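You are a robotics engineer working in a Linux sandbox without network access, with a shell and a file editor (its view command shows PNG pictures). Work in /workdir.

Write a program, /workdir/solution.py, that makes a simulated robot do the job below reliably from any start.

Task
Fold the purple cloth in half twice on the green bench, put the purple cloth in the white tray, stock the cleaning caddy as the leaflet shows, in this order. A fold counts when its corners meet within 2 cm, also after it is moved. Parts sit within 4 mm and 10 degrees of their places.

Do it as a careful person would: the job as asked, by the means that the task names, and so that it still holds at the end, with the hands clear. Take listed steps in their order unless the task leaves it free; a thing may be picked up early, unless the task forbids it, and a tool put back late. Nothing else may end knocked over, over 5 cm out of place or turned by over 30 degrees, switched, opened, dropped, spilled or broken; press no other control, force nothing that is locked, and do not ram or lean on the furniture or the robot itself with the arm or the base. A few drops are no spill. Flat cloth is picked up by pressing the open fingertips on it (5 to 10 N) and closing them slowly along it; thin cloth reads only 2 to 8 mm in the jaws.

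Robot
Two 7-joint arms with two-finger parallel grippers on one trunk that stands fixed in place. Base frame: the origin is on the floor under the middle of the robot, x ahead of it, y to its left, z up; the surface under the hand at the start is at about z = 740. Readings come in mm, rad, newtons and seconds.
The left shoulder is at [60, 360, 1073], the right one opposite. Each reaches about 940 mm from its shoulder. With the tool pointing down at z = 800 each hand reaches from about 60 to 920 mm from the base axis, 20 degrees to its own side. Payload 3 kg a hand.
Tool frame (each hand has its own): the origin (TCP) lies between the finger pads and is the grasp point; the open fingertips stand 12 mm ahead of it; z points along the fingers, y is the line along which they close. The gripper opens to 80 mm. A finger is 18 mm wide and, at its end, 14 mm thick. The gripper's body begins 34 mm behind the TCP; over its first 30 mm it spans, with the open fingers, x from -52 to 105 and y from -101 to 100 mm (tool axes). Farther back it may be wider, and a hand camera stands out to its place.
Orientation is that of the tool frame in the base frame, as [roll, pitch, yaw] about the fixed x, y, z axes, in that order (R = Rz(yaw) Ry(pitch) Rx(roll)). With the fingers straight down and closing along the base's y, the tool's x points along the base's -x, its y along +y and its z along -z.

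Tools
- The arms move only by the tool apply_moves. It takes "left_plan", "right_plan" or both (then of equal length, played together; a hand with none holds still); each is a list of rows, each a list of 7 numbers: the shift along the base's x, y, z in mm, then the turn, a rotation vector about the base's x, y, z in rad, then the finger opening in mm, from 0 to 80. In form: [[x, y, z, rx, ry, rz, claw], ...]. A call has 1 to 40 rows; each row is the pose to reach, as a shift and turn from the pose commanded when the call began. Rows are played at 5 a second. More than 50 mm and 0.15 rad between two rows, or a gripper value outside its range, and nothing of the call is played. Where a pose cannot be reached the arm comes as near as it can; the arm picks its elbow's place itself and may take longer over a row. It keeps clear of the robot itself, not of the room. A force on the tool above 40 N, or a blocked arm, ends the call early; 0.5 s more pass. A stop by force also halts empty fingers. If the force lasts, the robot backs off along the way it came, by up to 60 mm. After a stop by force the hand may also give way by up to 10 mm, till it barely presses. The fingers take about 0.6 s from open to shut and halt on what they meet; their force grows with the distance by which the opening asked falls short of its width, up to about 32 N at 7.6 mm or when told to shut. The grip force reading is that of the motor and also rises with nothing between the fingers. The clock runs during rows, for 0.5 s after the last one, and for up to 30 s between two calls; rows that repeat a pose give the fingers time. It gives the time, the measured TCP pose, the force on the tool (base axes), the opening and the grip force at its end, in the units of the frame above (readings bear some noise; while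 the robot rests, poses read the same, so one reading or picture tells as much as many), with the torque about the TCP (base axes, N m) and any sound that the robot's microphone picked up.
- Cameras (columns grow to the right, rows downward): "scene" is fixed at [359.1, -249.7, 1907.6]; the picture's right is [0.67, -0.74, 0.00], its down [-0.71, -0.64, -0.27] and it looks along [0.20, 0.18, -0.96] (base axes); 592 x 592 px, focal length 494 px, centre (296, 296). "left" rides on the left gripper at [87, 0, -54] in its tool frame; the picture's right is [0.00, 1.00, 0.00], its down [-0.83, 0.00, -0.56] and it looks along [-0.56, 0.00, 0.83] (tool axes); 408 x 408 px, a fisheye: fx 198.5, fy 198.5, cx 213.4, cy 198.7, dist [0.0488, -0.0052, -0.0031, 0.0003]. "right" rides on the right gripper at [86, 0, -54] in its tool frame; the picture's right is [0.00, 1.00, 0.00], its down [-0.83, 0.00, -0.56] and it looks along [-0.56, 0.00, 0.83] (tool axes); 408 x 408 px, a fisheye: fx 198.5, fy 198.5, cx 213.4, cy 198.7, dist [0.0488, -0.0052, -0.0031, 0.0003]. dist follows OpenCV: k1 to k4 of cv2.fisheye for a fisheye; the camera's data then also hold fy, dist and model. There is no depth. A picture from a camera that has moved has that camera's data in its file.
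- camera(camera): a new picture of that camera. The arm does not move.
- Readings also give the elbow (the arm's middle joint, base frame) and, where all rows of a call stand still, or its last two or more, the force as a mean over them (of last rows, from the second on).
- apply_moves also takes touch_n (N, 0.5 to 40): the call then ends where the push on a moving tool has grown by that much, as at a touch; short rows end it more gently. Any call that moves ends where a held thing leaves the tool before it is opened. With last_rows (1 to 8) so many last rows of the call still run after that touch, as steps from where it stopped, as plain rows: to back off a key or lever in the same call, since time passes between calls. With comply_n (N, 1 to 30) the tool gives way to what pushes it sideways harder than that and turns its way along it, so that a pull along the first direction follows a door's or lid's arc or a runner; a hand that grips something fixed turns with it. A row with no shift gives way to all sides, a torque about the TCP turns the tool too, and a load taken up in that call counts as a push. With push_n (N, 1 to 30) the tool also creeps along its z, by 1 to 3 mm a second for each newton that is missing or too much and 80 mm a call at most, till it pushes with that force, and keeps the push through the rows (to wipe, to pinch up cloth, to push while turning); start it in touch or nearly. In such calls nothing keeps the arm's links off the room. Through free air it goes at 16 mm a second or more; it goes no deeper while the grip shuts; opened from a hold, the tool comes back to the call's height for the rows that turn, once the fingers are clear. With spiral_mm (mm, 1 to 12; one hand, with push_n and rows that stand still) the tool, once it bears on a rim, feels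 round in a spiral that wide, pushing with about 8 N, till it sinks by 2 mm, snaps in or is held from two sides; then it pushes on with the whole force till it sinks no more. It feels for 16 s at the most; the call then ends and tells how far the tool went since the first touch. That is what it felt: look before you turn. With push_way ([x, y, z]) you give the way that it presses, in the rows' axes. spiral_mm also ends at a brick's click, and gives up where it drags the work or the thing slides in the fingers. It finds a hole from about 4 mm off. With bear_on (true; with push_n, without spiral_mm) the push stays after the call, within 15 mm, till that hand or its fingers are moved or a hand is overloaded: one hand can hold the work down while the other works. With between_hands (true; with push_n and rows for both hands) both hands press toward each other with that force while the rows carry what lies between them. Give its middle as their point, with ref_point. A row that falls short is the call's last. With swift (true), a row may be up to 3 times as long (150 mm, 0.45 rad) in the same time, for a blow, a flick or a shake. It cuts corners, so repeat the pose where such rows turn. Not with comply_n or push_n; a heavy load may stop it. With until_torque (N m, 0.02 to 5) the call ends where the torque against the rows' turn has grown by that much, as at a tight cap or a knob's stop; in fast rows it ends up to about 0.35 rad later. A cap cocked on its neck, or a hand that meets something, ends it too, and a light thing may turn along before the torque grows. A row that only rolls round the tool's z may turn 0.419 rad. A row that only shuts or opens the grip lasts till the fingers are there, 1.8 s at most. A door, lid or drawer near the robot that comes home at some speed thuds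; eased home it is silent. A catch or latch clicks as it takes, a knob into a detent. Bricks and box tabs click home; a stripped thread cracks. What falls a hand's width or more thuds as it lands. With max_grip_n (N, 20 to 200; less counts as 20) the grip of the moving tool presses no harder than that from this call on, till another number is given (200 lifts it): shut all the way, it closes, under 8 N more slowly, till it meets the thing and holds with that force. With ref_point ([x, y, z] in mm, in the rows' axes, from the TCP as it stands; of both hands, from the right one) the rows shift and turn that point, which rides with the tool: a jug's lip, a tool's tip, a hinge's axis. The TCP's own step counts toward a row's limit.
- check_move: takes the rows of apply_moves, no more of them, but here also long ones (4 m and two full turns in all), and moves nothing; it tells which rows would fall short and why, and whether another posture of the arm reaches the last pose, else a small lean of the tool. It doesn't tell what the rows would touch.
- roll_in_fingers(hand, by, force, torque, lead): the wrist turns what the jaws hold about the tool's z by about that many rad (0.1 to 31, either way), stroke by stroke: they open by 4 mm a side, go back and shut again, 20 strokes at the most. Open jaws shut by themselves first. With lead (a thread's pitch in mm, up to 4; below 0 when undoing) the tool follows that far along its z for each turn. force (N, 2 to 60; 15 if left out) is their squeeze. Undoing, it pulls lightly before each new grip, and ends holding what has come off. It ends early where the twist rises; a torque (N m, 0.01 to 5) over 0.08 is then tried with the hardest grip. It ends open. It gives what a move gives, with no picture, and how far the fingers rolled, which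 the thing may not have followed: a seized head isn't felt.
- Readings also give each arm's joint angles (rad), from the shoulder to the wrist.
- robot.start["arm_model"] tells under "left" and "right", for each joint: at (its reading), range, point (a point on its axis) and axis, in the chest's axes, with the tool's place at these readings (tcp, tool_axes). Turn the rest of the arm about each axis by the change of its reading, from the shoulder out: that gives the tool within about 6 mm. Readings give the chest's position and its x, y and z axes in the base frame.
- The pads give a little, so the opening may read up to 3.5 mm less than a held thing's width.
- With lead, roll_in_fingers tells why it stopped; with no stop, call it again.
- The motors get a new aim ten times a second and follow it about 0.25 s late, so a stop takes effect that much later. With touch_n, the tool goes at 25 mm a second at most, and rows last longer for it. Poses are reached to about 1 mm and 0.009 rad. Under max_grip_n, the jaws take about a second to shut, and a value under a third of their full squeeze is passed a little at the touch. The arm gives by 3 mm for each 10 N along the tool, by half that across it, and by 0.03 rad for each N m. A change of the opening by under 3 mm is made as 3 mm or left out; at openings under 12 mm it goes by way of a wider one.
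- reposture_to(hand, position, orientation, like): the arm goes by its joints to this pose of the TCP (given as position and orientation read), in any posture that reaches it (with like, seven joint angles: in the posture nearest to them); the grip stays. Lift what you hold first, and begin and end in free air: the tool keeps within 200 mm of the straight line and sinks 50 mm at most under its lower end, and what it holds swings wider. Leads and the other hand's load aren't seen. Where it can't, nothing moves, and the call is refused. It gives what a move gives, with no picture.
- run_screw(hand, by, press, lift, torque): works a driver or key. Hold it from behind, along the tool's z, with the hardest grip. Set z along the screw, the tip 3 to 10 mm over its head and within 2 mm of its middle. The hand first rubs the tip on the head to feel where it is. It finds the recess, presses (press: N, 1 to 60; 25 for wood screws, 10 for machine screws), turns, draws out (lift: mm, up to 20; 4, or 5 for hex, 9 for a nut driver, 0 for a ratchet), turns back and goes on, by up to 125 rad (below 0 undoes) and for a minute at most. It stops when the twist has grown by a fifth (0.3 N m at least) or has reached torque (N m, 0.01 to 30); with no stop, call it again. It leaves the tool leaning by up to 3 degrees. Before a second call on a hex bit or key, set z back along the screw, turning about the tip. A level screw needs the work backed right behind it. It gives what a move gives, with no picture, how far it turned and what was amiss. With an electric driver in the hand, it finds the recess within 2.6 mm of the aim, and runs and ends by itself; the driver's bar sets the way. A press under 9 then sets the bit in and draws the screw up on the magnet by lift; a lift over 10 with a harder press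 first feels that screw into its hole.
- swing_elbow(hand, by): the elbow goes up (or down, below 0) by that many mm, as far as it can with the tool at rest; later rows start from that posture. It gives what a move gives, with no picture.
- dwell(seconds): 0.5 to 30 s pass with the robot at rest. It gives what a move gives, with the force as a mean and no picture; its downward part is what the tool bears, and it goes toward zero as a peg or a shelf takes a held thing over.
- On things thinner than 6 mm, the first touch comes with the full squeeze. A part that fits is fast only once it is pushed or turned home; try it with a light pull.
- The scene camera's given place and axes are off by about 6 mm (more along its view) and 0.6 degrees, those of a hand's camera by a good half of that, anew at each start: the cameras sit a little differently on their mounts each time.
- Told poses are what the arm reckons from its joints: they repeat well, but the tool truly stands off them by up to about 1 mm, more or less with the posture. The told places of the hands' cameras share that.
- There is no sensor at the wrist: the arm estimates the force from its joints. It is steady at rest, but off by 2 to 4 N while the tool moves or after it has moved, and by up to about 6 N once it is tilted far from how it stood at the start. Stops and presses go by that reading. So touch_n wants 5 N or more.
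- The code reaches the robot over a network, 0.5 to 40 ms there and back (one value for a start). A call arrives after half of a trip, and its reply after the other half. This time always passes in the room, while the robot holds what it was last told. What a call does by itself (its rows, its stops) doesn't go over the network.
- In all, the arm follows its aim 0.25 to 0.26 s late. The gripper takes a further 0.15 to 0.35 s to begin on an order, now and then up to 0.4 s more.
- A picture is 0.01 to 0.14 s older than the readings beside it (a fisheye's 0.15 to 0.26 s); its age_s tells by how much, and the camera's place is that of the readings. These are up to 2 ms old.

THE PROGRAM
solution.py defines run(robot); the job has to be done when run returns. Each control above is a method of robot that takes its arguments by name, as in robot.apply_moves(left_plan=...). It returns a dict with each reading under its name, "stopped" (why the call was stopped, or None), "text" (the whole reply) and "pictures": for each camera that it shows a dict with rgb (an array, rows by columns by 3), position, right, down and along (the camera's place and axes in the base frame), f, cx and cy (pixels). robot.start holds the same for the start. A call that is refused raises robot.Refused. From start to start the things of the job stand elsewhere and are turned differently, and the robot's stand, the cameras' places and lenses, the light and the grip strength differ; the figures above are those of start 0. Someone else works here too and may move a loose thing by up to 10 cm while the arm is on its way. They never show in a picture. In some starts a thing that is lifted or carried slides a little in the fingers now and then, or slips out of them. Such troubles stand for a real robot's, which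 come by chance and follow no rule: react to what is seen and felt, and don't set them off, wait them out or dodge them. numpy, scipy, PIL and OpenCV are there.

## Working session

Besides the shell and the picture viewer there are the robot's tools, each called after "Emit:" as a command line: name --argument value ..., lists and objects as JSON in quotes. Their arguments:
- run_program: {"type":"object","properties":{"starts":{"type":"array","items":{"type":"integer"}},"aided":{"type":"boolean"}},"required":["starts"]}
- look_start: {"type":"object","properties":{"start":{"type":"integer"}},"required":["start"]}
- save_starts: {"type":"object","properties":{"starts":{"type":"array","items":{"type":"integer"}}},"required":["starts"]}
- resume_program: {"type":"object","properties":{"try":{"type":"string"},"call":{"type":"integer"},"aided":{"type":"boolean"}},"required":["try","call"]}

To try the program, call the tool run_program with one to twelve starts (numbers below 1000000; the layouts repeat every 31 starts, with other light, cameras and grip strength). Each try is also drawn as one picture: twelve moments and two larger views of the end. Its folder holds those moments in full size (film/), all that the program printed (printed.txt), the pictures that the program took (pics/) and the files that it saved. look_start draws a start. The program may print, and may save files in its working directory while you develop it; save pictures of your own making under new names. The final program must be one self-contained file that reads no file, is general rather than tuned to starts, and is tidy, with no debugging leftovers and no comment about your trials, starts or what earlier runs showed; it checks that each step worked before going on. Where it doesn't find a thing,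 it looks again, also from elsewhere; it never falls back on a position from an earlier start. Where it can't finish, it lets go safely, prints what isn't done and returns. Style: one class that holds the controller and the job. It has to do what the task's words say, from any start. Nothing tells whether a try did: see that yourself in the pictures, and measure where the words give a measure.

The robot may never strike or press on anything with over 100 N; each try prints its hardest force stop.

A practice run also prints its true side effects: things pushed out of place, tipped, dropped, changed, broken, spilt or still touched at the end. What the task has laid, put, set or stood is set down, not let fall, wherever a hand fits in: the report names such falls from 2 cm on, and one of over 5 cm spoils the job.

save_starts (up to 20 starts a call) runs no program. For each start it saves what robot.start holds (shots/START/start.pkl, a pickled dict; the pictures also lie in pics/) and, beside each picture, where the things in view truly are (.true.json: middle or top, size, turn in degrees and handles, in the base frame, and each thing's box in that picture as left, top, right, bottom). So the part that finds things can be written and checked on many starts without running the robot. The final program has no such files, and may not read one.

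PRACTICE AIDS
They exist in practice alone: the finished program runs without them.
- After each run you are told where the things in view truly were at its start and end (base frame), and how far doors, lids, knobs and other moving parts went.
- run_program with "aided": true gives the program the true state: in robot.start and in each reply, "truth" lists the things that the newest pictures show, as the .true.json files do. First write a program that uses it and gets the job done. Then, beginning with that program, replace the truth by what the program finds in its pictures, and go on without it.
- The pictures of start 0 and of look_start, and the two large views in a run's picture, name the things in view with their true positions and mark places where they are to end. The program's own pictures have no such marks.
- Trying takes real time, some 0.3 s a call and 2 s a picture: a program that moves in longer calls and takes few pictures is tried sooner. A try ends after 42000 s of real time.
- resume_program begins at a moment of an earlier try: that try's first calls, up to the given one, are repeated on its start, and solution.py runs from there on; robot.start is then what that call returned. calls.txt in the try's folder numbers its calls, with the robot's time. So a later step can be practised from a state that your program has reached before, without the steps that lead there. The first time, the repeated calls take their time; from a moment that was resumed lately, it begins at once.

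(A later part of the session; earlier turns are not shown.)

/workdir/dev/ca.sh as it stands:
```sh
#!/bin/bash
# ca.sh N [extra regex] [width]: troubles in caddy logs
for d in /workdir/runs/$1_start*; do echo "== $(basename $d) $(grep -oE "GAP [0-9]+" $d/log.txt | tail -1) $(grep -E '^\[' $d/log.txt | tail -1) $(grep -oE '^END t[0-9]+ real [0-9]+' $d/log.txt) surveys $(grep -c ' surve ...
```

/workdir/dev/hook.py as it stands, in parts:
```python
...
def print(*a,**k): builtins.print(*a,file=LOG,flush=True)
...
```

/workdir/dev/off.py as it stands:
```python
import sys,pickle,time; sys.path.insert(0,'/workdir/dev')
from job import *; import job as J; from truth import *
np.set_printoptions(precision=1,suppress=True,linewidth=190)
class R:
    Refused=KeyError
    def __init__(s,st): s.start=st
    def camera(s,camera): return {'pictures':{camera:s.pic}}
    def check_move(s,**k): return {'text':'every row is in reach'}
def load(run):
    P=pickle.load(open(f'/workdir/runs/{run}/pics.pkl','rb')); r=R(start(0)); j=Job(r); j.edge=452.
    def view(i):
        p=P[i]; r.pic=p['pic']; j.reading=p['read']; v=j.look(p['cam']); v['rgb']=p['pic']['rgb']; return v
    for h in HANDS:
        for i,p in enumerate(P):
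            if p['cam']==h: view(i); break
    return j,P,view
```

Emit:
run_program --starts '[2,3,5,6,7,10,11,12]' --aided true

```text
start 2: the program ran to its end; ended at 191 s after 97 calls; force stops 0; side effects: none; picture: runs/049_start2/film.png
truly, at the start (base frame, mm): purple cloth middle [682.0, -87.0, 741.0], its own corners [[470.0, 51.0, 741.0], [541.0, -297.0, 741.0], [890.0, -221.0, 741.0], [821.0, 118.0, 741.0]], 100% lying open; green bench top [797.0, 283.0, 740.0], turned -90.0 degrees; tray top [660.0, -500.0, 744.0], turned -87.0 degrees; teal mister middle [761.0, 252.0, 794.0], turned -40.0 degrees; red dust blower middle [834.0, 154.0, 799.0], turned 138.0 degrees; yellow lens brush middle [678.0, 347.0, 792.0], turned -127.0 degrees; blue swab tube middle [734.0, 146.0, 781.0], turned 132.0 degrees; orange squeegee middle [645.0, 241.0, 771.0], turned -56.0 degrees; white mister cap middle [857.0, 247.0, 753.0], turned 111.0 degrees; cleaning caddy middle [547.0, 288.0, 757.0], turned -90.0 degrees; brass thumb nut middle [599.0, 538.0, 753.0], turned -90.0 degrees; white tray middle [660.0, -500.0, 755.0], turned -87.0 degrees; brass thumb nut middle [547.0, 578.0, 753.0], turned -90.0 degrees
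truly, at the end (base frame, mm): purple cloth middle [649.0, -504.0, 748.0], its own corners [[559.0, -424.0, 750.0], [560.0, -425.0, 745.0], [559.0, -428.0, 746.0], [557.0, -428.0, 748.0]], 25% lying open; green bench top [797.0, 283.0, 740.0], turned -90.0 degrees; tray top [660.0, -500.0, 744.0], turned -87.0 degrees; teal mister middle [761.0, 252.0, 794.0], turned -40.0 degrees; red dust blower middle [834.0, 154.0, 799.0], turned 138.0 degrees; yellow lens brush middle [678.0, 347.0, 792.0], turned -127.0 degrees; blue swab tube middle [734.0, 146.0, 781.0], turned 132.0 degrees; orange squeegee middle [645.0, 241.0, 771.0], turned -56.0 degrees; white mister cap middle [857.0, 247.0, 753.0], turned 111.0 degrees; cleaning caddy middle [547.0, 288.0, 757.0], turned -90.0 degrees; brass thumb nut middle [599.0, 538.0, 753.0], turned -90.0 degrees; white tray middle [660.0, -500.0, 755.0], turned -87.0 degrees; clamp rest middle [652.0, 598.0, 746.0], turned -90.0 degrees; clear press plate middle [707.0, 598.0, 770.0], turned -90.0 degrees

start 3: the program ran to its end; ended at 193 s after 97 calls; force stops 0; side effects: none; picture: runs/049_start3/film.png
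truly, at the start (base frame, mm): purple cloth middle [707.0, -37.0, 741.0], its own corners [[501.0, 110.0, 741.0], [558.0, -240.0, 741.0], [910.0, -180.0, 741.0], [855.0, 162.0, 741.0]], 100% lying open; green bench top [797.0, 333.0, 740.0], turned -90.0 degrees; tray top [715.0, -407.0, 744.0], turned -95.0 degrees; teal mister middle [766.0, 326.0, 794.0], turned 3.0 degrees; red dust blower middle [738.0, 485.0, 799.0], turned 119.0 degrees; yellow lens brush middle [784.0, 264.0, 792.0], turned -76.0 degrees; blue swab tube middle [721.0, 352.0, 781.0], turned 5.0 degrees; orange squeegee middle [656.0, 240.0, 771.0], turned -82.0 degrees; white mister cap middle [806.0, 519.0, 753.0], turned 105.0 degrees; cleaning caddy middle [547.0, 338.0, 757.0], turned -90.0 degrees; brass thumb nut middle [599.0, 588.0, 753.0], turned -90.0 degrees; white tray middle [715.0, -407.0, 755.0], turned -95.0 degrees; brass thumb nut middle [547.0, 628.0, 753.0], turned -90.0 degrees
truly, at the end (base frame, mm): purple cloth middle [699.0, -405.0, 747.0], its own corners [[623.0, -317.0, 750.0], [615.0, -318.0, 745.0], [616.0, -318.0, 747.0], [617.0, -317.0, 748.0]], 26% lying open; green bench top [797.0, 333.0, 740.0], turned -90.0 degrees; tray top [715.0, -407.0, 744.0], turned -95.0 degrees; teal mister middle [766.0, 326.0, 794.0], turned 3.0 degrees; red dust blower middle [738.0, 485.0, 799.0], turned 119.0 degrees; yellow lens brush middle [784.0, 264.0, 792.0], turned -76.0 degrees; blue swab tube middle [721.0, 352.0, 781.0], turned 5.0 degrees; orange squeegee middle [656.0, 240.0, 771.0], turned -82.0 degrees; white mister cap middle [806.0, 519.0, 753.0], turned 105.0 degrees; cleaning caddy middle [547.0, 338.0, 757.0], turned -90.0 degrees; brass thumb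 nut middle [599.0, 588.0, 753.0], turned -90.0 degrees; white tray middle [715.0, -407.0, 755.0], turned -95.0 degrees; brass thumb nut middle [599.0, 668.0, 753.0], turned -90.0 degrees

start 5: the program ran to its end; ended at 865 s after 503 calls; force stops 0; side effects: none; picture: runs/049_start5/film.png
truly, at the start (base frame, mm): purple cloth middle [679.0, -25.0, 741.0], its own corners [[464.0, 107.0, 741.0], [544.0, -238.0, 741.0], [891.0, -153.0, 741.0], [812.0, 184.0, 741.0]], 100% lying open; green bench top [797.0, 333.0, 740.0], turned -90.0 degrees; tray top [649.0, -409.0, 744.0], turned -73.0 degrees; teal mister middle [812.0, 376.0, 794.0], turned 116.0 degrees; red dust blower middle [747.0, 444.0, 799.0], turned -160.0 degrees; yellow lens brush middle [652.0, 364.0, 792.0], turned -79.0 degrees; blue swab tube middle [767.0, 308.0, 781.0], turned -1.0 degrees; orange squeegee middle [626.0, 262.0, 771.0], turned -59.0 degrees; white mister cap middle [680.0, 203.0, 753.0], turned 125.0 degrees; white tray middle [649.0, -409.0, 755.0], turned -73.0 degrees; brass thumb nut middle [547.0, 708.0, 753.0], turned -90.0 degrees; brass thumb nut middle [547.0, 628.0, 753.0], turned -90.0 degrees; brass thumb nut middle [599.0, 668.0, 753.0], turned -90.0 degrees; brass thumb nut middle [599.0, 588.0, 753.0], turned -90.0 degrees; clamp rest middle [652.0, 648.0, 746.0], turned -90.0 degrees; red frame middle [637.0, 883.0, 756.0], turned 180.0 degrees
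truly, at the end (base frame, mm): purple cloth middle [640.0, -411.0, 749.0], its own corners [[533.0, -360.0, 750.0], [533.0, -359.0, 745.0], [532.0, -365.0, 747.0], [531.0, -360.0, 748.0]], 25% lying open; green bench top [797.0, 333.0, 740.0], turned -90.0 degrees; tray top [649.0, -409.0, 744.0], turned -73.0 degrees; teal mister middle [560.0, 399.0, 802.0], turned 44.0 degrees; red dust blower middle [558.0, 347.0, 807.0], turned -140.0 degrees; yellow lens brush middle [555.0, 301.0, 800.0], turned -94.0 degrees; blue swab tube middle [553.0, 261.0, 789.0], turned -1.0 degrees; orange squeegee middle [551.0, 219.0, 779.0], turned 89.0 degrees; white mister cap middle [560.0, 399.0, 849.0], turned 135.0 degrees; cleaning caddy middle [556.0, 313.0, 757.0], turned -92.0 degrees; leaflet middle [1018.0, 210.0, 873.0], turned -93.0 degrees; white tray middle [649.0, -409.0, 755.0], turned -73.0 degrees

start 6: the program ran to its end; ended at 193 s after 97 calls; force stops 0; side effects: none; picture: runs/049_start6/film.png
truly, at the start (base frame, mm): purple cloth middle [683.0, -42.0, 741.0], its own corners [[471.0, 96.0, 741.0], [543.0, -252.0, 741.0], [892.0, -175.0, 741.0], [822.0, 163.0, 741.0]], 100% lying open; green bench top [797.0, 333.0, 740.0], turned -90.0 degrees; tray top [632.0, -418.0, 744.0], turned -98.0 degrees; teal mister middle [759.0, 406.0, 794.0], turned -27.0 degrees; red dust blower middle [770.0, 322.0, 799.0], turned -155.0 degrees; yellow lens brush middle [653.0, 414.0, 792.0], turned -124.0 degrees; blue swab tube middle [691.0, 282.0, 781.0], turned -85.0 degrees; orange squeegee middle [672.0, 233.0, 771.0], turned -64.0 degrees; white mister cap middle [741.0, 236.0, 753.0], turned -97.0 degrees; brass thumb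 nut middle [547.0, 708.0, 753.0], turned -90.0 degrees; brass thumb nut middle [547.0, 628.0, 753.0], turned -90.0 degrees; brass thumb nut middle [599.0, 668.0, 753.0], turned -90.0 degrees; brass thumb nut middle [599.0, 588.0, 753.0], turned -90.0 degrees; white tray middle [632.0, -418.0, 755.0], turned -98.0 degrees
truly, at the end (base frame, mm): purple cloth middle [622.0, -414.0, 748.0], its own corners [[545.0, -321.0, 749.0], [546.0, -322.0, 745.0], [541.0, -330.0, 747.0], [543.0, -323.0, 747.0]], 26% lying open; green bench top [797.0, 333.0, 740.0], turned -90.0 degrees; tray top [632.0, -418.0, 744.0], turned -98.0 degrees; teal mister middle [759.0, 406.0, 794.0], turned -27.0 degrees; red dust blower middle [770.0, 322.0, 799.0], turned -155.0 degrees; yellow lens brush middle [653.0, 414.0, 792.0], turned -124.0 degrees; blue swab tube middle [691.0, 282.0, 781.0], turned -85.0 degrees; orange squeegee middle [672.0, 233.0, 771.0], turned -64.0 degrees; white mister cap middle [741.0, 236.0, 753.0], turned -97.0 degrees; cleaning caddy middle [547.0, 338.0, 757.0], turned -90.0 degrees; white tray middle [632.0, -418.0, 755.0], turned -98.0 degrees; brass thumb nut middle [599.0, 588.0, 753.0], turned -90.0 degrees; brass thumb nut middle [547.0, 628.0, 753.0], turned -90.0 degrees; brass thumb nut middle [599.0, 668.0, 753.0], turned -90.0 degrees

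start 7: the program ran to its end; ended at 578 s after 320 calls; force stops 0; side effects: none; picture: runs/049_start7/film.png
truly, at the start (base frame, mm): purple cloth middle [667.0, -61.0, 741.0], its own corners [[466.0, 92.0, 741.0], [512.0, -260.0, 741.0], [865.0, -209.0, 741.0], [821.0, 134.0, 741.0]], 100% lying open; green bench top [797.0, 283.0, 740.0], turned -90.0 degrees; tray top [675.0, -438.0, 744.0], turned -96.0 degrees; teal mister middle [701.0, 305.0, 794.0], turned -179.0 degrees; red dust blower middle [672.0, 425.0, 799.0], turned 37.0 degrees; yellow lens brush middle [655.0, 209.0, 792.0], turned -116.0 degrees; blue swab tube middle [801.0, 246.0, 781.0], turned 121.0 degrees; orange squeegee middle [743.0, 153.0, 771.0], turned -45.0 degrees; white mister cap middle [833.0, 430.0, 753.0], turned -104.0 degrees; cleaning caddy middle [547.0, 288.0, 757.0], turned -90.0 degrees; white tray middle [675.0, -438.0, 755.0], turned -96.0 degrees
truly, at the end (base frame, mm): purple cloth middle [662.0, -438.0, 747.0], its own corners [[584.0, -351.0, 750.0], [584.0, -347.0, 745.0], [581.0, -348.0, 746.0], [582.0, -349.0, 748.0]], 26% lying open; green bench top [797.0, 283.0, 740.0], turned -90.0 degrees; tray top [675.0, -438.0, 744.0], turned -96.0 degrees; teal mister middle [549.0, 355.0, 802.0], turned 180.0 degrees; red dust blower middle [549.0, 302.0, 807.0], turned 56.0 degrees; yellow lens brush middle [550.0, 255.0, 800.0], turned -119.0 degrees; blue swab tube middle [550.0, 215.0, 789.0], turned 122.0 degrees; orange squeegee middle [550.0, 173.0, 779.0], turned 91.0 degrees; white mister cap middle [549.0, 355.0, 849.0], turned -71.0 degrees; cleaning caddy middle [550.0, 268.0, 757.0], turned -90.0 degrees; leaflet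 middle [993.0, 212.0, 873.0], turned -93.0 degrees; white tray middle [675.0, -438.0, 755.0], turned -96.0 degrees

start 10: the program ran to its end; ended at 191 s after 97 calls; force stops 0; side effects: none; picture: runs/049_start10/film.png
truly, at the start (base frame, mm): purple cloth middle [698.0, -6.0, 741.0], its own corners [[489.0, 136.0, 741.0], [554.0, -213.0, 741.0], [904.0, -143.0, 741.0], [840.0, 197.0, 741.0]], 100% lying open; green bench top [797.0, 383.0, 740.0], turned -90.0 degrees; tray top [658.0, -367.0, 744.0], turned -98.0 degrees; teal mister middle [797.0, 536.0, 794.0], turned 6.0 degrees; red dust blower middle [714.0, 533.0, 799.0], turned -101.0 degrees; yellow lens brush middle [751.0, 298.0, 792.0], turned -113.0 degrees; blue swab tube middle [803.0, 418.0, 781.0], turned 90.0 degrees; orange squeegee middle [626.0, 308.0, 771.0], turned -103.0 degrees; white mister cap middle [715.0, 399.0, 753.0], turned -13.0 degrees; white tray middle [658.0, -367.0, 755.0], turned -98.0 degrees; brass thumb nut middle [547.0, 678.0, 753.0], turned -90.0 degrees; brass thumb nut middle [547.0, 758.0, 753.0], turned -90.0 degrees; brass thumb nut middle [599.0, 718.0, 753.0], turned -90.0 degrees; brass thumb nut middle [599.0, 638.0, 753.0], turned -90.0 degrees
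truly, at the end (base frame, mm): purple cloth middle [640.0, -366.0, 747.0], its own corners [[570.0, -273.0, 750.0], [568.0, -268.0, 745.0], [566.0, -270.0, 746.0], [569.0, -271.0, 748.0]], 26% lying open; green bench top [797.0, 383.0, 740.0], turned -90.0 degrees; tray top [658.0, -367.0, 744.0], turned -98.0 degrees; teal mister middle [797.0, 536.0, 794.0], turned 6.0 degrees; red dust blower middle [714.0, 533.0, 799.0], turned -101.0 degrees; yellow lens brush middle [751.0, 298.0, 792.0], turned -113.0 degrees; blue swab tube middle [803.0, 418.0, 781.0], turned 90.0 degrees; orange squeegee middle [626.0, 308.0, 771.0], turned -103.0 degrees; white mister cap middle [715.0, 399.0, 753.0], turned -13.0 degrees; cleaning caddy middle [547.0, 388.0, 757.0], turned -90.0 degrees; white tray middle [658.0, -367.0, 755.0], turned -98.0 degrees; brass thumb nut middle [599.0, 638.0, 753.0], turned -90.0 degrees; brass thumb nut middle [547.0, 678.0, 753.0], turned -90.0 degrees

start 11: the program ran to its end; ended at 557 s after 298 calls; force stops 0; side effects: none; picture: runs/049_start11/film.png
truly, at the start (base frame, mm): purple cloth middle [682.0, -113.0, 741.0], its own corners [[472.0, 28.0, 741.0], [539.0, -321.0, 741.0], [889.0, -250.0, 741.0], [824.0, 90.0, 741.0]], 100% lying open; green bench top [797.0, 283.0, 740.0], turned -90.0 degrees; tray top [710.0, -454.0, 744.0], turned -90.0 degrees; teal mister middle [857.0, 351.0, 794.0], turned -15.0 degrees; red dust blower middle [684.0, 366.0, 799.0], turned -172.0 degrees; yellow lens brush middle [776.0, 346.0, 792.0], turned -84.0 degrees; blue swab tube middle [723.0, 139.0, 781.0], turned 155.0 degrees; orange squeegee middle [777.0, 239.0, 771.0], turned -95.0 degrees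; white mister cap middle [804.0, 181.0, 753.0], turned 14.0 degrees; brass thumb nut middle [547.0, 658.0, 753.0], turned -90.0 degrees; brass thumb nut middle [547.0, 578.0, 753.0], turned -90.0 degrees; brass thumb nut middle [599.0, 618.0, 753.0], turned -90.0 degrees; white tray middle [710.0, -454.0, 755.0], turned -90.0 degrees; brass thumb nut middle [599.0, 538.0, 753.0], turned -90.0 degrees; clamp rest middle [652.0, 598.0, 746.0], turned -90.0 degrees; red frame middle [637.0, 833.0, 756.0], turned 180.0 degrees
truly, at the end (base frame, mm): purple cloth middle [694.0, -451.0, 748.0], its own corners [[606.0, -374.0, 749.0], [607.0, -371.0, 745.0], [601.0, -374.0, 746.0], [606.0, -371.0, 747.0]], 26% lying open; green bench top [797.0, 283.0, 740.0], turned -90.0 degrees; tray top [710.0, -454.0, 744.0], turned -90.0 degrees; teal mister middle [547.0, 358.0, 802.0], turned -17.0 degrees; red dust blower middle [547.0, 305.0, 807.0], turned -156.0 degrees; yellow lens brush middle [546.0, 259.0, 800.0], turned -89.0 degrees; blue swab tube middle [545.0, 219.0, 789.0], turned 159.0 degrees; orange squeegee middle [546.0, 177.0, 779.0], turned -91.0 degrees; white mister cap middle [547.0, 358.0, 849.0], turned 14.0 degrees; cleaning caddy middle [546.0, 271.0, 757.0], turned -90.0 degrees; leaflet middle [1004.0, 226.0, 873.0], turned -91.0 degrees; white tray middle [710.0, -454.0, 755.0], turned -90.0 degrees

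start 12: the program ran to its end; ended at 194 s after 97 calls; force stops 0; side effects: none; picture: runs/049_start12/film.png
truly, at the start (base frame, mm): purple cloth middle [692.0, 29.0, 741.0], its own corners [[483.0, 171.0, 741.0], [548.0, -178.0, 741.0], [898.0, -108.0, 741.0], [834.0, 232.0, 741.0]], 100% lying open; green bench top [797.0, 383.0, 740.0], turned -90.0 degrees; tray top [665.0, -377.0, 744.0], turned -91.0 degrees; teal mister middle [660.0, 520.0, 794.0], turned -148.0 degrees; red dust blower middle [771.0, 395.0, 799.0], turned 85.0 degrees; yellow lens brush middle [693.0, 313.0, 792.0], turned -95.0 degrees; blue swab tube middle [828.0, 284.0, 781.0], turned 176.0 degrees; orange squeegee middle [666.0, 261.0, 771.0], turned -92.0 degrees; white mister cap middle [817.0, 474.0, 753.0], turned 41.0 degrees; cleaning caddy middle [547.0, 388.0, 757.0], turned -90.0 degrees; white tray middle [665.0, -377.0, 755.0], turned -91.0 degrees; brass thumb nut middle [599.0, 638.0, 753.0], turned -90.0 degrees; brass thumb nut middle [547.0, 678.0, 753.0], turned -90.0 degrees
truly, at the end (base frame, mm): purple cloth middle [652.0, -375.0, 747.0], its own corners [[566.0, -294.0, 750.0], [563.0, -297.0, 745.0], [562.0, -297.0, 747.0], [561.0, -296.0, 748.0]], 26% lying open; green bench top [797.0, 383.0, 740.0], turned -90.0 degrees; tray top [665.0, -377.0, 744.0], turned -91.0 degrees; teal mister middle [660.0, 520.0, 794.0], turned -148.0 degrees; red dust blower middle [771.0, 395.0, 799.0], turned 85.0 degrees; yellow lens brush middle [693.0, 313.0, 792.0], turned -95.0 degrees; blue swab tube middle [828.0, 284.0, 781.0], turned 176.0 degrees; orange squeegee middle [666.0, 261.0, 771.0], turned -92.0 degrees; white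 mister cap middle [817.0, 474.0, 753.0], turned 41.0 degrees; cleaning caddy middle [547.0, 388.0, 757.0], turned -90.0 degrees; white tray middle [665.0, -377.0, 755.0], turned -91.0 degrees; brass thumb nut middle [599.0, 638.0, 753.0], turned -90.0 degrees; brass thumb nut middle [547.0, 678.0, 753.0], turned -90.0 degrees
```

```bash
cd /workdir; bash dev/ca.sh 049
```

```text
== 049_start10 GAP 7  END t191 real 443 surveys 0
 raise RuntimeError(f"a move ended early: {trouble}")
RuntimeError: a move ended early: stopped in row 6 (right hand): the arm was blocked (forearm on something outside); the commanded pose is now the measured one
== 049_start11 GAP 7 [] END t557 real 798 surveys 7
 MOVED #226 insert:brush teal mister [548. 374. 802.] -> [546. 363. 802.] 0
 MOVED #226 insert:brush red dust blower [547. 321. 807.] -> [545. 310. 807.] 0
 MOVED #226 insert:brush white mister cap [548. 374. 849.] -> [546. 363. 849.] 0
 MOVED #226 insert:brush cleaning caddy [547. 287. 757.] -> [544. 276. 757.] 0
 SLID #226 brush [-6.1 1.2 19.1] [-5.4 0.4 16.6] 3
 MOVED #254 insert:swab tube teal mister [546. 363. 802.] -> [549. 358. 802.] 0
 MOVED #254 insert:swab tube red dust blower [545. 310. 807.] -> [547. 305. 807.] 0
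 MOVED #254 insert:swab tube yellow lens brush [543. 264. 800.] -> [545. 259. 800.] 0
 MOVED #254 insert:swab tube white mister cap [546. 363. 849.] -> [549. 358. 849.] 0
 MOVED #254 insert:swab tube cleaning caddy [544. 276. 757.] -> [546. 271. 757.] 0
== 049_start12 GAP 7  END t194 real 466 surveys 0
 raise RuntimeError(f"a move ended early: {trouble}")
RuntimeError: a move ended early: stopped in row 6 (right hand): the arm was blocked (forearm on something outside); the commanded pose is now the measured one
== 049_start2 GAP 6  END t191 real 475 surveys 0
 raise RuntimeError(f"a move ended early: {trouble}")
RuntimeError: a move ended early: stopped in row 8 (right hand): the arm was blocked; the commanded pose is now the measured one
== 049_start3 GAP 9  END t192 real 445 surveys 0
 raise RuntimeError(f"a move ended early: {trouble}")
RuntimeError: a move ended early: stopped in row 8 (right hand): the arm was blocked; the commanded pose is now the measured one
== 049_start5 GAP 6 [] END t865 real 1148 surveys 14
 #124 t231 ['the held thing left the tool'] ('l', [811.6, 376.4, 878.9], [-0.3, 0.8, -1.0], 11.6)
 SLID #124 mister [-0.3 -0.3 21.7] [-1.3 -0.5 62.9] 2
 SLID #126 mister [-1. -0.4 63.2] [-16.5 -1.6 61.9] 15
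 #153 t275 ['the held thing left the tool'] ('l', [840.2, 373.1, 889.9], [-0.9, 1.7, 1.3], 22.9)
 SLID #153 mister [-1. -0.3 21.7] [-42.4 37.9 133.3] 90
 #185 t318 ['the held thing left the tool'] ('l', [867.0, 473.3, 825.0], [-0.5, -0.4, -1.7], 0.0)
 MOVED #284 insert:mister cleaning caddy [547. 338. 757.] -> [552. 339. 757.] 0
 MOVED #370 insert:blower teal mister [555. 424. 802.] -> [556. 418. 802.] 0
 MOVED #370 insert:blower white mister cap [555. 424. 849.] -> [556. 418. 849.] 0
 MOVED #370 insert:blower cleaning caddy [552. 339. 757.] -> [553. 333. 757.] 0
== 049_start6 GAP 10  END t193 real 475 surveys 0
 raise RuntimeError(f"a move ended early: {trouble}")
RuntimeError: a move ended early: stopped in row 7 (right hand): the arm was blocked (forearm on something outside); the commanded pose is now the measured one
== 049_start7 GAP 6 [] END t578 real 845 surveys 8
 MOVED #128 insert:mister cleaning caddy [547. 288. 757.] -> [547. 282. 757.] 0
 MOVED #307 insert:squeegee teal mister [549. 362. 802.] -> [549. 355. 802.] 0
 MOVED #307 insert:squeegee red dust blower [549. 310. 807.] -> [549. 302. 807.] 0
 MOVED #307 insert:squeegee yellow lens brush [550. 263. 800.] -> [550. 255. 800.] 0
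 MOVED #307 insert:squeegee blue swab tube [551. 223. 789.] -> [550. 215. 789.] 0
 MOVED #307 insert:squeegee white mister cap [549. 362. 849.] -> [549. 355. 849.] 0
 MOVED #307 insert:squeegee cleaning caddy [550. 276. 757.] -> [550. 268. 757.] 0
```

```bash
cd /workdir; for s in 2 10; do grep -E "blocked" runs/049_start$s/log.txt | head -1 | cut -c1-260; done; python - <<'E'
import pickle,numpy as np
np.set_printoptions(precision=2,suppress=True)
for s in (2,3,10,12,5,7):
    P=pickle.load(open(f'/workdir/runs/049_start{s}/pics.pkl','rb'))
    for p in [p for p in P if p['cam']=='right'][-2:]:
        r=p['read']; print(s,p['call'],r['right_position'],r['right_elbow'],np.array(r['right_joint angles']))
E
grep -E "insert|held_foot|survey| take |spiral|since the first" runs/049_start11/log.txt | grep -v MOVED | sed -E 's/"left joints[^"]*", //; s/ +/ /g' | cut -c1-230
```

```text
   #97 t191 ['the right forearm leant on something, up to 60 N', 'stops so far: 1', 'stopped in row 8 (right hand): the arm was blocked'] ('r', [477.3, -348.6, 1059.8], [-0.3, 1.6, -2.3], 80.0)
   #97 t191 ['the right forearm leant on something, up to 52 N', 'stops so far: 1', 'stopped in row 6 (right hand): the arm was blocked (forearm on something outside)'] ('r', [513.4, -279.9, 1054.8], [0.3, 2.6, 0.8], 79.5)
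2 78 [556.1, -116.4, 866.9] [185.1, -208.0, 1332.9] [ 1.15  0.43 -0.69  2.2   0.46  0.66  0.14]
2 96 [600.2, -119.2, 1051.7] [149.9, -240.0, 1363.1] [ 1.45  0.31 -1.11  1.92  0.31  1.1   0.2 ]
3 78 [554.3, -109.9, 865.9] [184.9, -206.1, 1333.1] [ 1.15  0.43 -0.67  2.19  0.44  0.65  0.17]
3 96 [600.0, -110.9, 1051.4] [164.0, -273.0, 1370.0] [ 1.11  0.2  -0.72  1.92  0.15  1.07  0.33]
10 78 [553.2, -117.5, 866.0] [183.0, -206.1, 1334.0] [ 1.17  0.43 -0.7   2.21  0.47  0.65  0.13]
10 96 [600.1, -121.8, 1052.4] [164.1, -279.1, 1372.0] [ 1.08  0.19 -0.7   1.93  0.14  1.07  0.31]
12 78 [549.0, -116.0, 866.2] [182.1, -210.2, 1336.1] [ 1.16  0.42 -0.69  2.22  0.44  0.65  0.16]
12 96 [599.9, -116.6, 1052.5] [160.2, -265.2, 1369.1] [ 1.23  0.22 -0.86  1.92  0.19  1.08  0.3 ]
5 96 [599.9, -114.7, 1052.5] [141.0, -210.1, 1351.9] [ 1.55  0.42 -1.26  1.9   0.43  1.15  0.13]
5 98 [450.0, -400.4, 1062.6] [16.0, -225.0, 1367.1] [ 2.27  0.62 -2.44  2.55  0.43  1.13 -0.47]
7 96 [600.8, -120.0, 1052.5] [161.0, -270.1, 1370.0] [ 1.18  0.21 -0.81  1.93  0.16  1.07  0.31]
7 98 [449.3, -400.3, 1061.2] [-8.1, -519.0, 1349.9] [ 0.81 -0.7  -0.83  2.54 -0.54  1.17  0.35]
#110 t206 survey caddy err [-3.6 -0.9 0.2] back 902/908.0 clutter 2220 stocked 0 | mister [0. 0. 0.] err [-5.1 1. 0.5] true ([857, 351, 794], -15.0, 0) | cap [0. 0. 0.] err [-6.5 2.3 0. ] true ([804, 181, 753], 14.0, 0) | brush [0
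#111 t206 plan_transfer mister take [853.9 353.5 805.3 -52.5 0. 12. ] put [545. 374.9 813.3 -52.5 0. 12. ] carry z [940, 940, 940, 940, 940] | true ([857, 351, 794], -15.0, 0)
#120 t229 take mister [ 0. 0. -0.2] | true ([857, 352, 795], -15.0, 0) jaws 32.7 79.4
#125 t237 held_foot mister [-0.2 1.2 40.5] | true ([543, 373, 843], -15.0, 0)
 #128 t255 ['the left tool went since the first touch: [3.8, -1.4, -26.9]', 'stopped in row 7 (left hand): it sank and bears again, or is held from two sides'] ('l', [547.8, 371.3, 824.1], [0.3, -0.1, -0.8], 32.4)
#128 t255 insert mister None | true ([548, 371, 803], -21.0, 2)
#141 t272 survey caddy err [-3.9 -0.1 0.3] back 902/908.0 clutter 2217 stocked 1 | mister [90.3 0. 0. ] err [-4.4 1.2 0.5] true ([547, 372, 802], -21.0, 0) | cap [0. 0. 0.] err [-7. 1.9 0. ] true ([804, 181, 753], 14.0, 0) | blowe
#148 t281 plan_transfer cap take [800.5 182.5 745. -15. 0. 0. ] put [542.6 373.2 841. -15. 0. 0. ] carry z [770, 770, 825, 881, 881] | true ([804, 181, 753], 14.0, 0)
#156 t293 take cap [ 0.3 -0. 0.1] | true ([803, 181, 753], 14.0, 0) jaws 24.8 79.4
#161 t299 held_foot cap [-0.3 -0.6 40.5] | true ([543, 372, 889], 14.0, 0)
 #164 t320 ['the left tool went since the first touch: [3.0, 3.8, -7.9]', 'heard: snap', 'stopped in row 7 (left hand): it sank and bears again, or is held from two sides'] ('l', [547.3, 377.5, 853.3], [0.8, -1.0, 1.8], 25.1)
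#164 t320 insert cap None | true ([547, 375, 849], 14.0, 1)
#177 t334 survey caddy err [-3.7 -0.4 0.3] back 902/908.0 clutter 2235 stocked 2 | brush [0. 0. 0.] err [-4.7 0.2 0. ] true ([776, 346, 792], -84.0, 0) | squeegee [84.5 0. 0. ] err [-4.9 1. 0. ] true ([777, 239, 771], -95.0, 0)
#178 t334 plan_transfer blower take [680. 365.6 825. 142.5 0. 0. ] put [543.2 319.8 833. 142.5 0. 0. ] carry z [880, 880, 880, 880, 880] | true ([684, 366, 799], -172.0, 0)
#187 t350 take blower [-0.6 -0. 0.1] | true ([683, 365, 799], -172.0, 1) jaws 6.2 79.4
#191 t354 held_foot blower [ 0.5 0.4 40. ] | true ([545, 320, 847], -172.0, 1)
 #195 t376 ['the left tool went since the first touch: [5.8, -1.5, -0.5]'] ('l', [549.9, 318.3, 844.6], [-1.1, 5.4, 6.1], 6.5)
#195 t376 insert blower None | true ([550, 319, 807], -152.0, 3)
#208 t390 survey caddy err [-3.3 0.5 0.3] back 902/908.0 clutter 2214 stocked 3 | mister [90.3 0. 0. ] err [-4.8 -0.2 0.5] true ([548, 374, 802], -17.0, 0) | cap [90.3 0. 0. ] err [-4.8 -0.2 0. ] true ([548, 374, 849], 14.0, 0) | 
#209 t390 plan_transfer brush take [771.4 349.3 800.3 0. 0. 12. ] put [543.7 277.5 808.3 0. 0. 12. ] carry z [840, 840, 840, 848, 848] | true ([776, 346, 792], -84.0, 0)
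#217 t406 take brush [-0.2 0. -0.4] | true ([775, 346, 793], -84.0, 1) jaws 14.0 79.4
#222 t411 held_foot brush [-0.1 1.3 40.9] | true ([545, 274, 841], -84.0, 0)
 #226 t434 ['the left tool went since the first touch: [-1.9, -6.3, -1.8]'] ('l', [542.4, 267.8, 818.4], [5.4, -1.2, 5.5], 14.3)
#226 t434 insert brush None | true ([543, 266, 801], -89.0, 3)
#240 t450 survey caddy err [-2.6 0.4 1.2] back 902/908.0 clutter 2094 stocked 4 | mister [90.2 0. 0. ] err [-4.9 -0.3 0.5] true ([546, 363, 802], -18.0, 0) | cap [90.2 0. 0. ] err [-4.9 -0.3 0. ] true ([546, 363, 849], 13.0, 0) | 
#241 t450 plan_transfer swab tube take [720.5 142.5 794.3 157.5 0. -12. ] put [542.5 226.4 802.3 157.5 0. -12. ] carry z [840, 840, 840, 842, 842] | true ([723, 139, 781], 155.0, 0)
#248 t462 take swab tube [ 0.8 -0. 0.1] | true ([723, 139, 781], 155.0, 0) jaws 23.5 79.4
#252 t466 held_foot swab tube [-0.1 -0.5 39.9] | true ([543, 225, 829], 155.0, 1)
 #254 t486 ['the left tool went since the first touch: [-0.6, -6.4, -0.3]'] ('l', [542.0, 217.8, 814.2], [4.6, 2.0, 5.2], 23.2)
#254 t486 insert swab tube None | true ([543, 219, 789], 157.0, 0)
#267 t501 survey caddy err [-4. 0.7 0.6] back 902/908.0 clutter 2022 stocked 5 | mister [88.6 0. 0. ] err [-4.9 -0. 0.5] true ([549, 358, 802], -18.0, 0) | cap [88.6 0. 0. ] err [-4.9 -0. 0. ] true ([549, 358, 849], 12.0, 0) | squ
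#268 t501 plan_transfer squeegee take [772.2 240.4 774. 174.9 0. 0. ] put [539.7 177.3 782. 178.6 0. 0. ] carry z [820, 820, 820, 822, 822] | true ([777, 239, 771], -95.0, 0)
#276 t514 take squeegee [-0. 0. 0.2] | true ([777, 239, 771], -96.0, 0) jaws 51.3 79.4
#281 t520 held_foot squeegee [ 0.8 1.9 40.2] | true ([541, 179, 819], -91.0, 0)
 #285 t542 ['the left tool went since the first touch: [6.5, -0.6, -0.1]'] ('l', [545.7, 175.1, 794.0], [-0.2, 5.7, 9.8], 51.3)
#285 t542 insert squeegee None | true ([546, 177, 779], -91.0, 0)
#298 t557 survey caddy err [-3.1 -0.5 0.3] back 902/908.0 clutter 2022 stocked 6 | mister [90.3 0. 0. ] err [-4.6 -1.2 0.5] true ([547, 358, 802], -17.0, 0) | cap [90.3 0. 0. ] err [-4.6 -1.2 0. ] true ([547, 358, 849], 14.0, 0)
```

View /workdir/runs/049_start10/film.png

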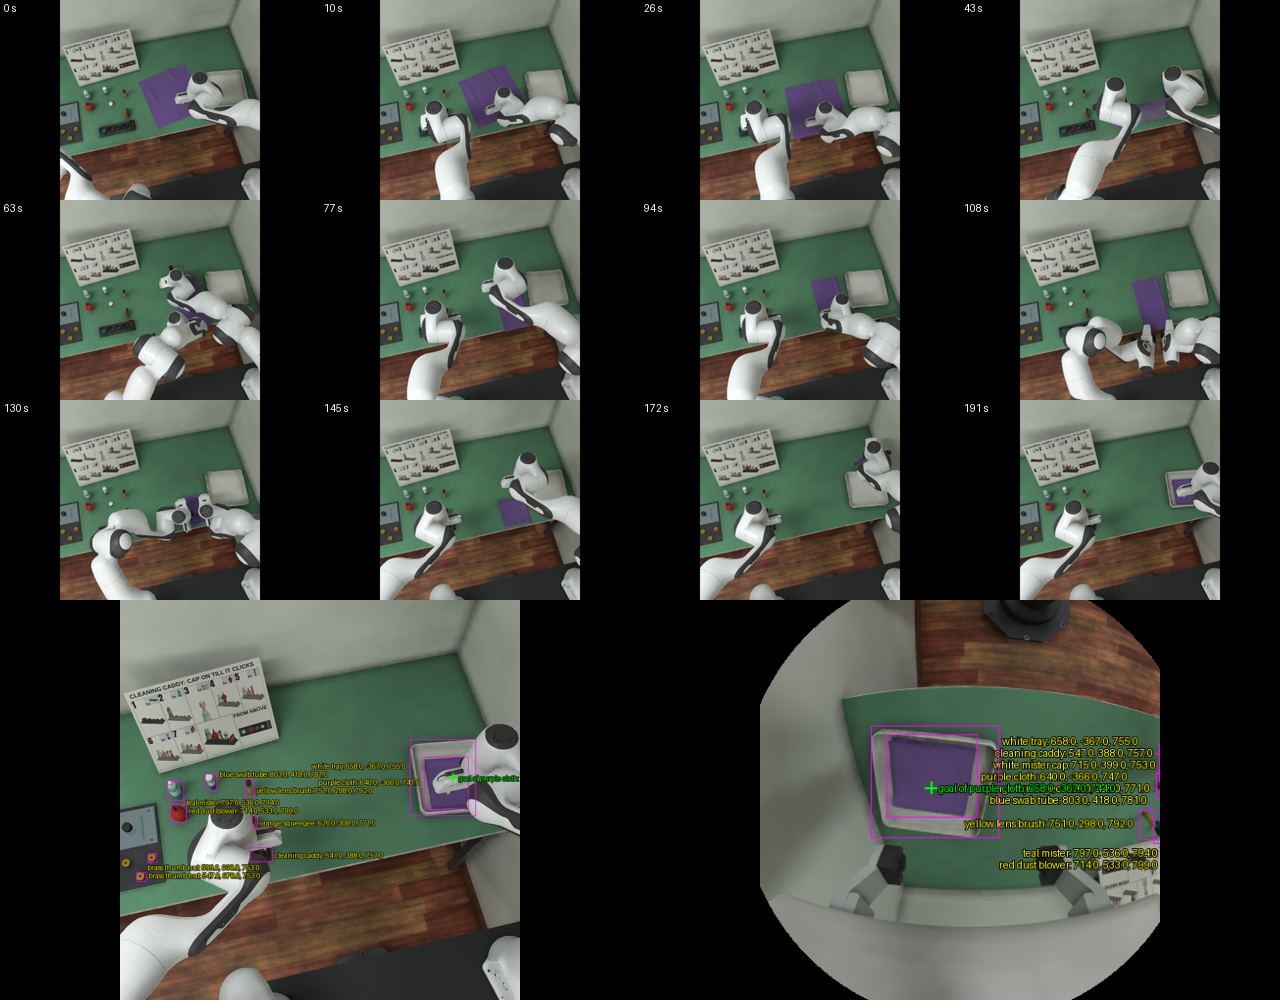

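```bash
cd /workdir/dev && grep -H mount_error ../runs/049_start{5,7,11}/log.txt | cut -c9-110; for s in 5 7; do grep -E " survey " ../runs/049_start$s/log.txt | head -1 | cut -c1-200; done; cat > t17.py <<'E'
from off import *
for run in sys.argv[1:]:
    j,P,view=load(run); print(run)
    n=0
    for i,p in enumerate(P):
        if p['cam']=='left' and p['read']['left_finger_gap']>78 and n<9:
            n+=1; j.mount.pop('left'); view(i); print(i,p['where'],p['read']['left_finger_gap'],j.mount['left'],end=' | ')
    print()
E
python t17.py 049_start11 049_start5 049_start7
```

```text
049_start5/log.txt:#4 t5 mount_error  [ 1.3 -3.6 -2.5]
049_start5/log.txt:#21 t31 mount_error  [-4.3 -3.7  2. ]
049_start7/log.txt:#4 t5 mount_error  [-0.8 -0.9 -3.9]
049_start7/log.txt:#21 t30 mount_error  [ 2.8  1.2 -7.4]
049_start11/log.txt:#4 t5 mount_error  [-0.9  0.5 -6.9]
049_start11/log.txt:#21 t29 mount_error  [ 1.1 -0.2  0.7]
#114 t212 survey  caddy err [ 0.6 -0.7 -0.3] back 926/921.0 clutter 2214 stocked 0
#110 t211 survey  caddy err [-1.3 -1.7  0.2] back 896/897.0 clutter 2166 stocked 0
049_start11
3 grip_hem 79.9 [ 1.1 -0.2  0.7] | 12 grip_hem 79.9 [ 1.  -0.3  0.6] | 22 survey 79.7 [ 1.1 -0.3  0.5] | 23 survey 79.7 [ 1.1 -0.4  0.5] | 24 survey 79.7 [ 1.1 -0.5  0.5] | 25 survey 79.7 [ 1.1 -0.5  0.5] | 26 survey 79.7 [ 1.2 -0.5  0.6] | 29 survey 79.9 [ 1.  -0.3  0.6] | 30 survey 79.9 [ 1.  -0.4  0.6] | 
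049_start5
3 grip_hem 80.0 [-4.3 -3.7  2. ] | 12 grip_hem 79.6 [-4.  -3.8  2.1] | 22 survey 80.0 [-4.5 -3.8  2.1] | 23 survey 80.0 [-4.3 -3.8  2.3] | 24 survey 80.0 [-4.4 -3.7  2.1] | 25 survey 80.0 [-4.4 -3.8  2.1] | 26 survey 80.0 [-4.3 -3.8  2.2] | 27 survey 80.0 [-4.3 -3.8  2.3] | 28 survey 80.0 [-4.3 -3.8  2.2] | 
049_start7
3 grip_hem 80.0 [ 2.8  1.2 -7.4] | 12 grip_hem 80.0 [ 2.8  1.3 -7.4] | 22 survey 79.6 [ 3.2  1.3 -7.3] | 23 survey 79.6 [ 3.1  1.2 -7.4] | 24 survey 79.6 [ 3.1  1.2 -7.4] | 25 survey 79.6 [ 3.1  1.3 -7.5] | 26 survey 79.6 [ 3.   1.3 -7.5] | 29 survey 80.0 [ 2.9  1.4 -7.2] | 30 survey 80.0 [ 2.8  1.3 -7.2] | 
```

```bash
cd /workdir && for r in 038_start2 038_start5 049_start5 049_start7; do grep -A3 -E "held_foot cap" runs/$r/log.txt | grep -vE "MOVED|survey" | sed -E 's/"left joints[^"]*", //; s/ +/ /g' | cut -c1-210; done; sed -n '/^#114 /,/^#284 /p' runs/049_start5/log.txt | grep -vE "check|mount|TOUCH" | sed -E 's/"left joints[^"]*", //; s/ +/ /g; s/caddy err [^|]*//; s/stopped in row [0-9]+ .left hand.: //' | cut -c1-170 | head -42
```

```text
#143 t222 held_foot cap [ 1.9 0.6 39.3] | true ([550, 374, 888], 111.0, 0)
 #145 t227 ['stopped in row 17 (left hand): TOUCH'] ('l', [544.9, 371.8, 854.4], [-1.8, -1.2, 1.7], 25.4)
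 #146 t229 ['heard: snap'] ('l', [546.3, 371.1, 852.7], [-4.9, -1.1, 28.5], 25.2)
#147 t231 transfer cap None | true ([548, 373, 849], 111.0, 0)
#60 t90 held_foot cap [ 0.1 -1.7 39.8] | true ([547, 422, 890], 126.0, 1)
 #64 t97 ['heard: snap'] ('l', [548.3, 424.4, 851.9], [-5.6, -1.7, 27.7], 25.5)
#65 t100 transfer cap None | true ([549, 424, 849], 126.0, 0)
#317 t533 held_foot cap [ 0.9 0.5 39.6] | true ([556, 425, 889], 128.0, 0)
 #320 t554 ['the left tool went since the first touch: [-0.3, -5.9, 0.8]'] ('l', [554.9, 417.7, 855.2], [0.6, 3.4, 8.6], 25.4)
#320 t554 insert cap None | true ([555, 418, 851], 129.0, 1)
#321 t555 transfer cap None | true ([555, 424, 850], 136.0, 0)
#161 t297 held_foot cap [ 0.1 -0.2 40.1] | true ([546, 367, 889], -104.0, 0)
 #164 t318 ['the left tool went since the first touch: [-0.6, -6.1, 1.0]'] ('l', [545.4, 361.2, 855.0], [-1.5, 1.8, 6.8], 25.3)
#164 t318 insert cap None | true ([546, 361, 851], -103.0, 1)
#165 t320 transfer cap None | true ([547, 368, 850], -71.0, 0)
#114 t212 survey 
#115 t212 plan_transfer mister take [812.9 375.1 805. 90. 0. 0. ] put [548. 423.6 813. 90. 0. 0. ] carry z [880, 880, 880, 880, 880] | true ([812, 376, 794], 116.0, 0)
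#123 t230 take mister [-0.3 0. -0.3] | true ([812, 376, 795], 116.0, 0) jaws 32.4 80.0
 #124 t231 ['the held thing left the tool'] ('l', [811.6, 376.4, 878.9], [-0.3, 0.8, -1.0], 11.6)
 SLID #124 mister [-0.3 -0.3 21.7] [-1.3 -0.5 62.9] 2
 SLID #126 mister [-1. -0.4 63.2] [-16.5 -1.6 61.9] 15
Looking again, as a move ended early: the held thing left the tool; the commanded pose is now the measured one.
#141 t254 survey 
#142 t254 plan_transfer mister take [840.2 372.5 805. 90. 0. 0. ] put [548.1 423.4 813. 90. 0. 0. ] carry z [880, 880, 880, 880, 880] | true ([841, 373, 794], 107.0, 0)
#152 t274 take mister [ 0.1 -0. -0.3] | true ([841, 373, 795], 107.0, 0) jaws 32.9 80.0
 #153 t275 ['the held thing left the tool'] ('l', [840.2, 373.1, 889.9], [-0.9, 1.7, 1.3], 22.9)
 SLID #153 mister [-1. -0.3 21.7] [-42.4 37.9 133.3] 90
Looking again, as a move ended early: the held thing left the tool; the commanded pose is now the measured one.
#167 t289 survey | mister [35.1 90. 0. ] err [ 1.6 -0.8 -0.6] true ([850, 460, 757], -55.0, 90)
#173 t300 inspect mister None | true ([850, 460, 757], -55.0, 90)
#173 t300 plan_transfer mister None | true ([850, 460, 757], -55.0, 90)
#174 t300 plan_transfer mister take [873. 474.8 745.4 -55.5 0. 22. ] put [614. 87.1 745.4 90. 0. 22. ] carry z [880, 880, 880, 880, 880] | true ([850, 460, 757], -55.0, 9
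#184 t316 take mister [-0.3 0. 0.5] | true ([850, 461, 757], -55.0, 90) jaws 32.8 80.0
 #185 t318 ['the held thing left the tool'] ('l', [867.0, 473.3, 825.0], [-0.5, -0.4, -1.7], 0.0)
Looking again, as a move ended early: the held thing left the tool; the commanded pose is now the measured one.
#199 t335 survey | mister [34.4 90. 0. ] err [ 2.3 -1.3 0.4] true ([851, 462, 756], -56.0, 90)
#205 t346 inspect mister None | true ([851, 462, 756], -56.0, 90)
#205 t346 plan_transfer mister None | true ([851, 462, 756], -56.0, 90)
#206 t346 plan_transfer mister take [874.2 476.7 745.4 -55.6 0. 22. ] put [614. 87.4 745.4 90. 0. 22. ] carry z [880, 880, 880, 880, 880] | true ([851, 462, 756], -56.0, 
#216 t363 take mister [-0.6 -0. 0.1] | true ([851, 462, 756], -56.0, 90) jaws 32.8 80.0
#221 t380 transfer mister None | true ([641, 87, 756], 90.0, 90)
#233 t392 survey | mister [179.5 90. 0. ] err [-0.8 -0.4 0.4] true ([641, 87, 756], 90.0, 90)
#239 t404 inspect mister None | true ([641, 87, 756], 90.0, 90)
#240 t404 plan_transfer mister take [628.1 86.7 748.6 -90.4 0. 47. ] put [510.6 105. 808.2 -75. 0. -43. ] carry z [773, 773, 810, 848, 848] | true ([641, 87, 756], 90.0, 
#248 t419 take mister [-0.2 -0. 0.1] | true ([641, 87, 757], 90.0, 90) jaws 32.2 80.0
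#253 t429 transfer mister None | true ([519, 108, 794], 45.0, 0)
#265 t445 survey 
#266 t445 plan_transfer mister take [518.9 107.9 805. 90. 0. 0. ] put [547.9 423.6 813. 90. 0. 0. ] carry z [860, 860, 860, 860, 860] | true ([519, 108, 794], 45.0, 0)
#275 t463 take mister [ 0.1 -0. -0.5] | true ([519, 109, 795], 45.0, 0) jaws 33.0 80.0
#280 t470 held_foot mister [-0.4 -0.1 39.9] | true ([548, 424, 842], 45.0, 0)
 #284 t492 ['the left tool went since the first touch: [6.0, -0.8, -0.1]'] ('l', [555.0, 423.0, 824.5], [-1.6, 6.1, 7.7], 33.0)
 MOVED #284 insert:mister cleaning caddy [547. 338. 757.] -> [552. 339. 757.] 0
#284 t492 insert mister None | true ([555, 423, 803], 45.0, 1)
```

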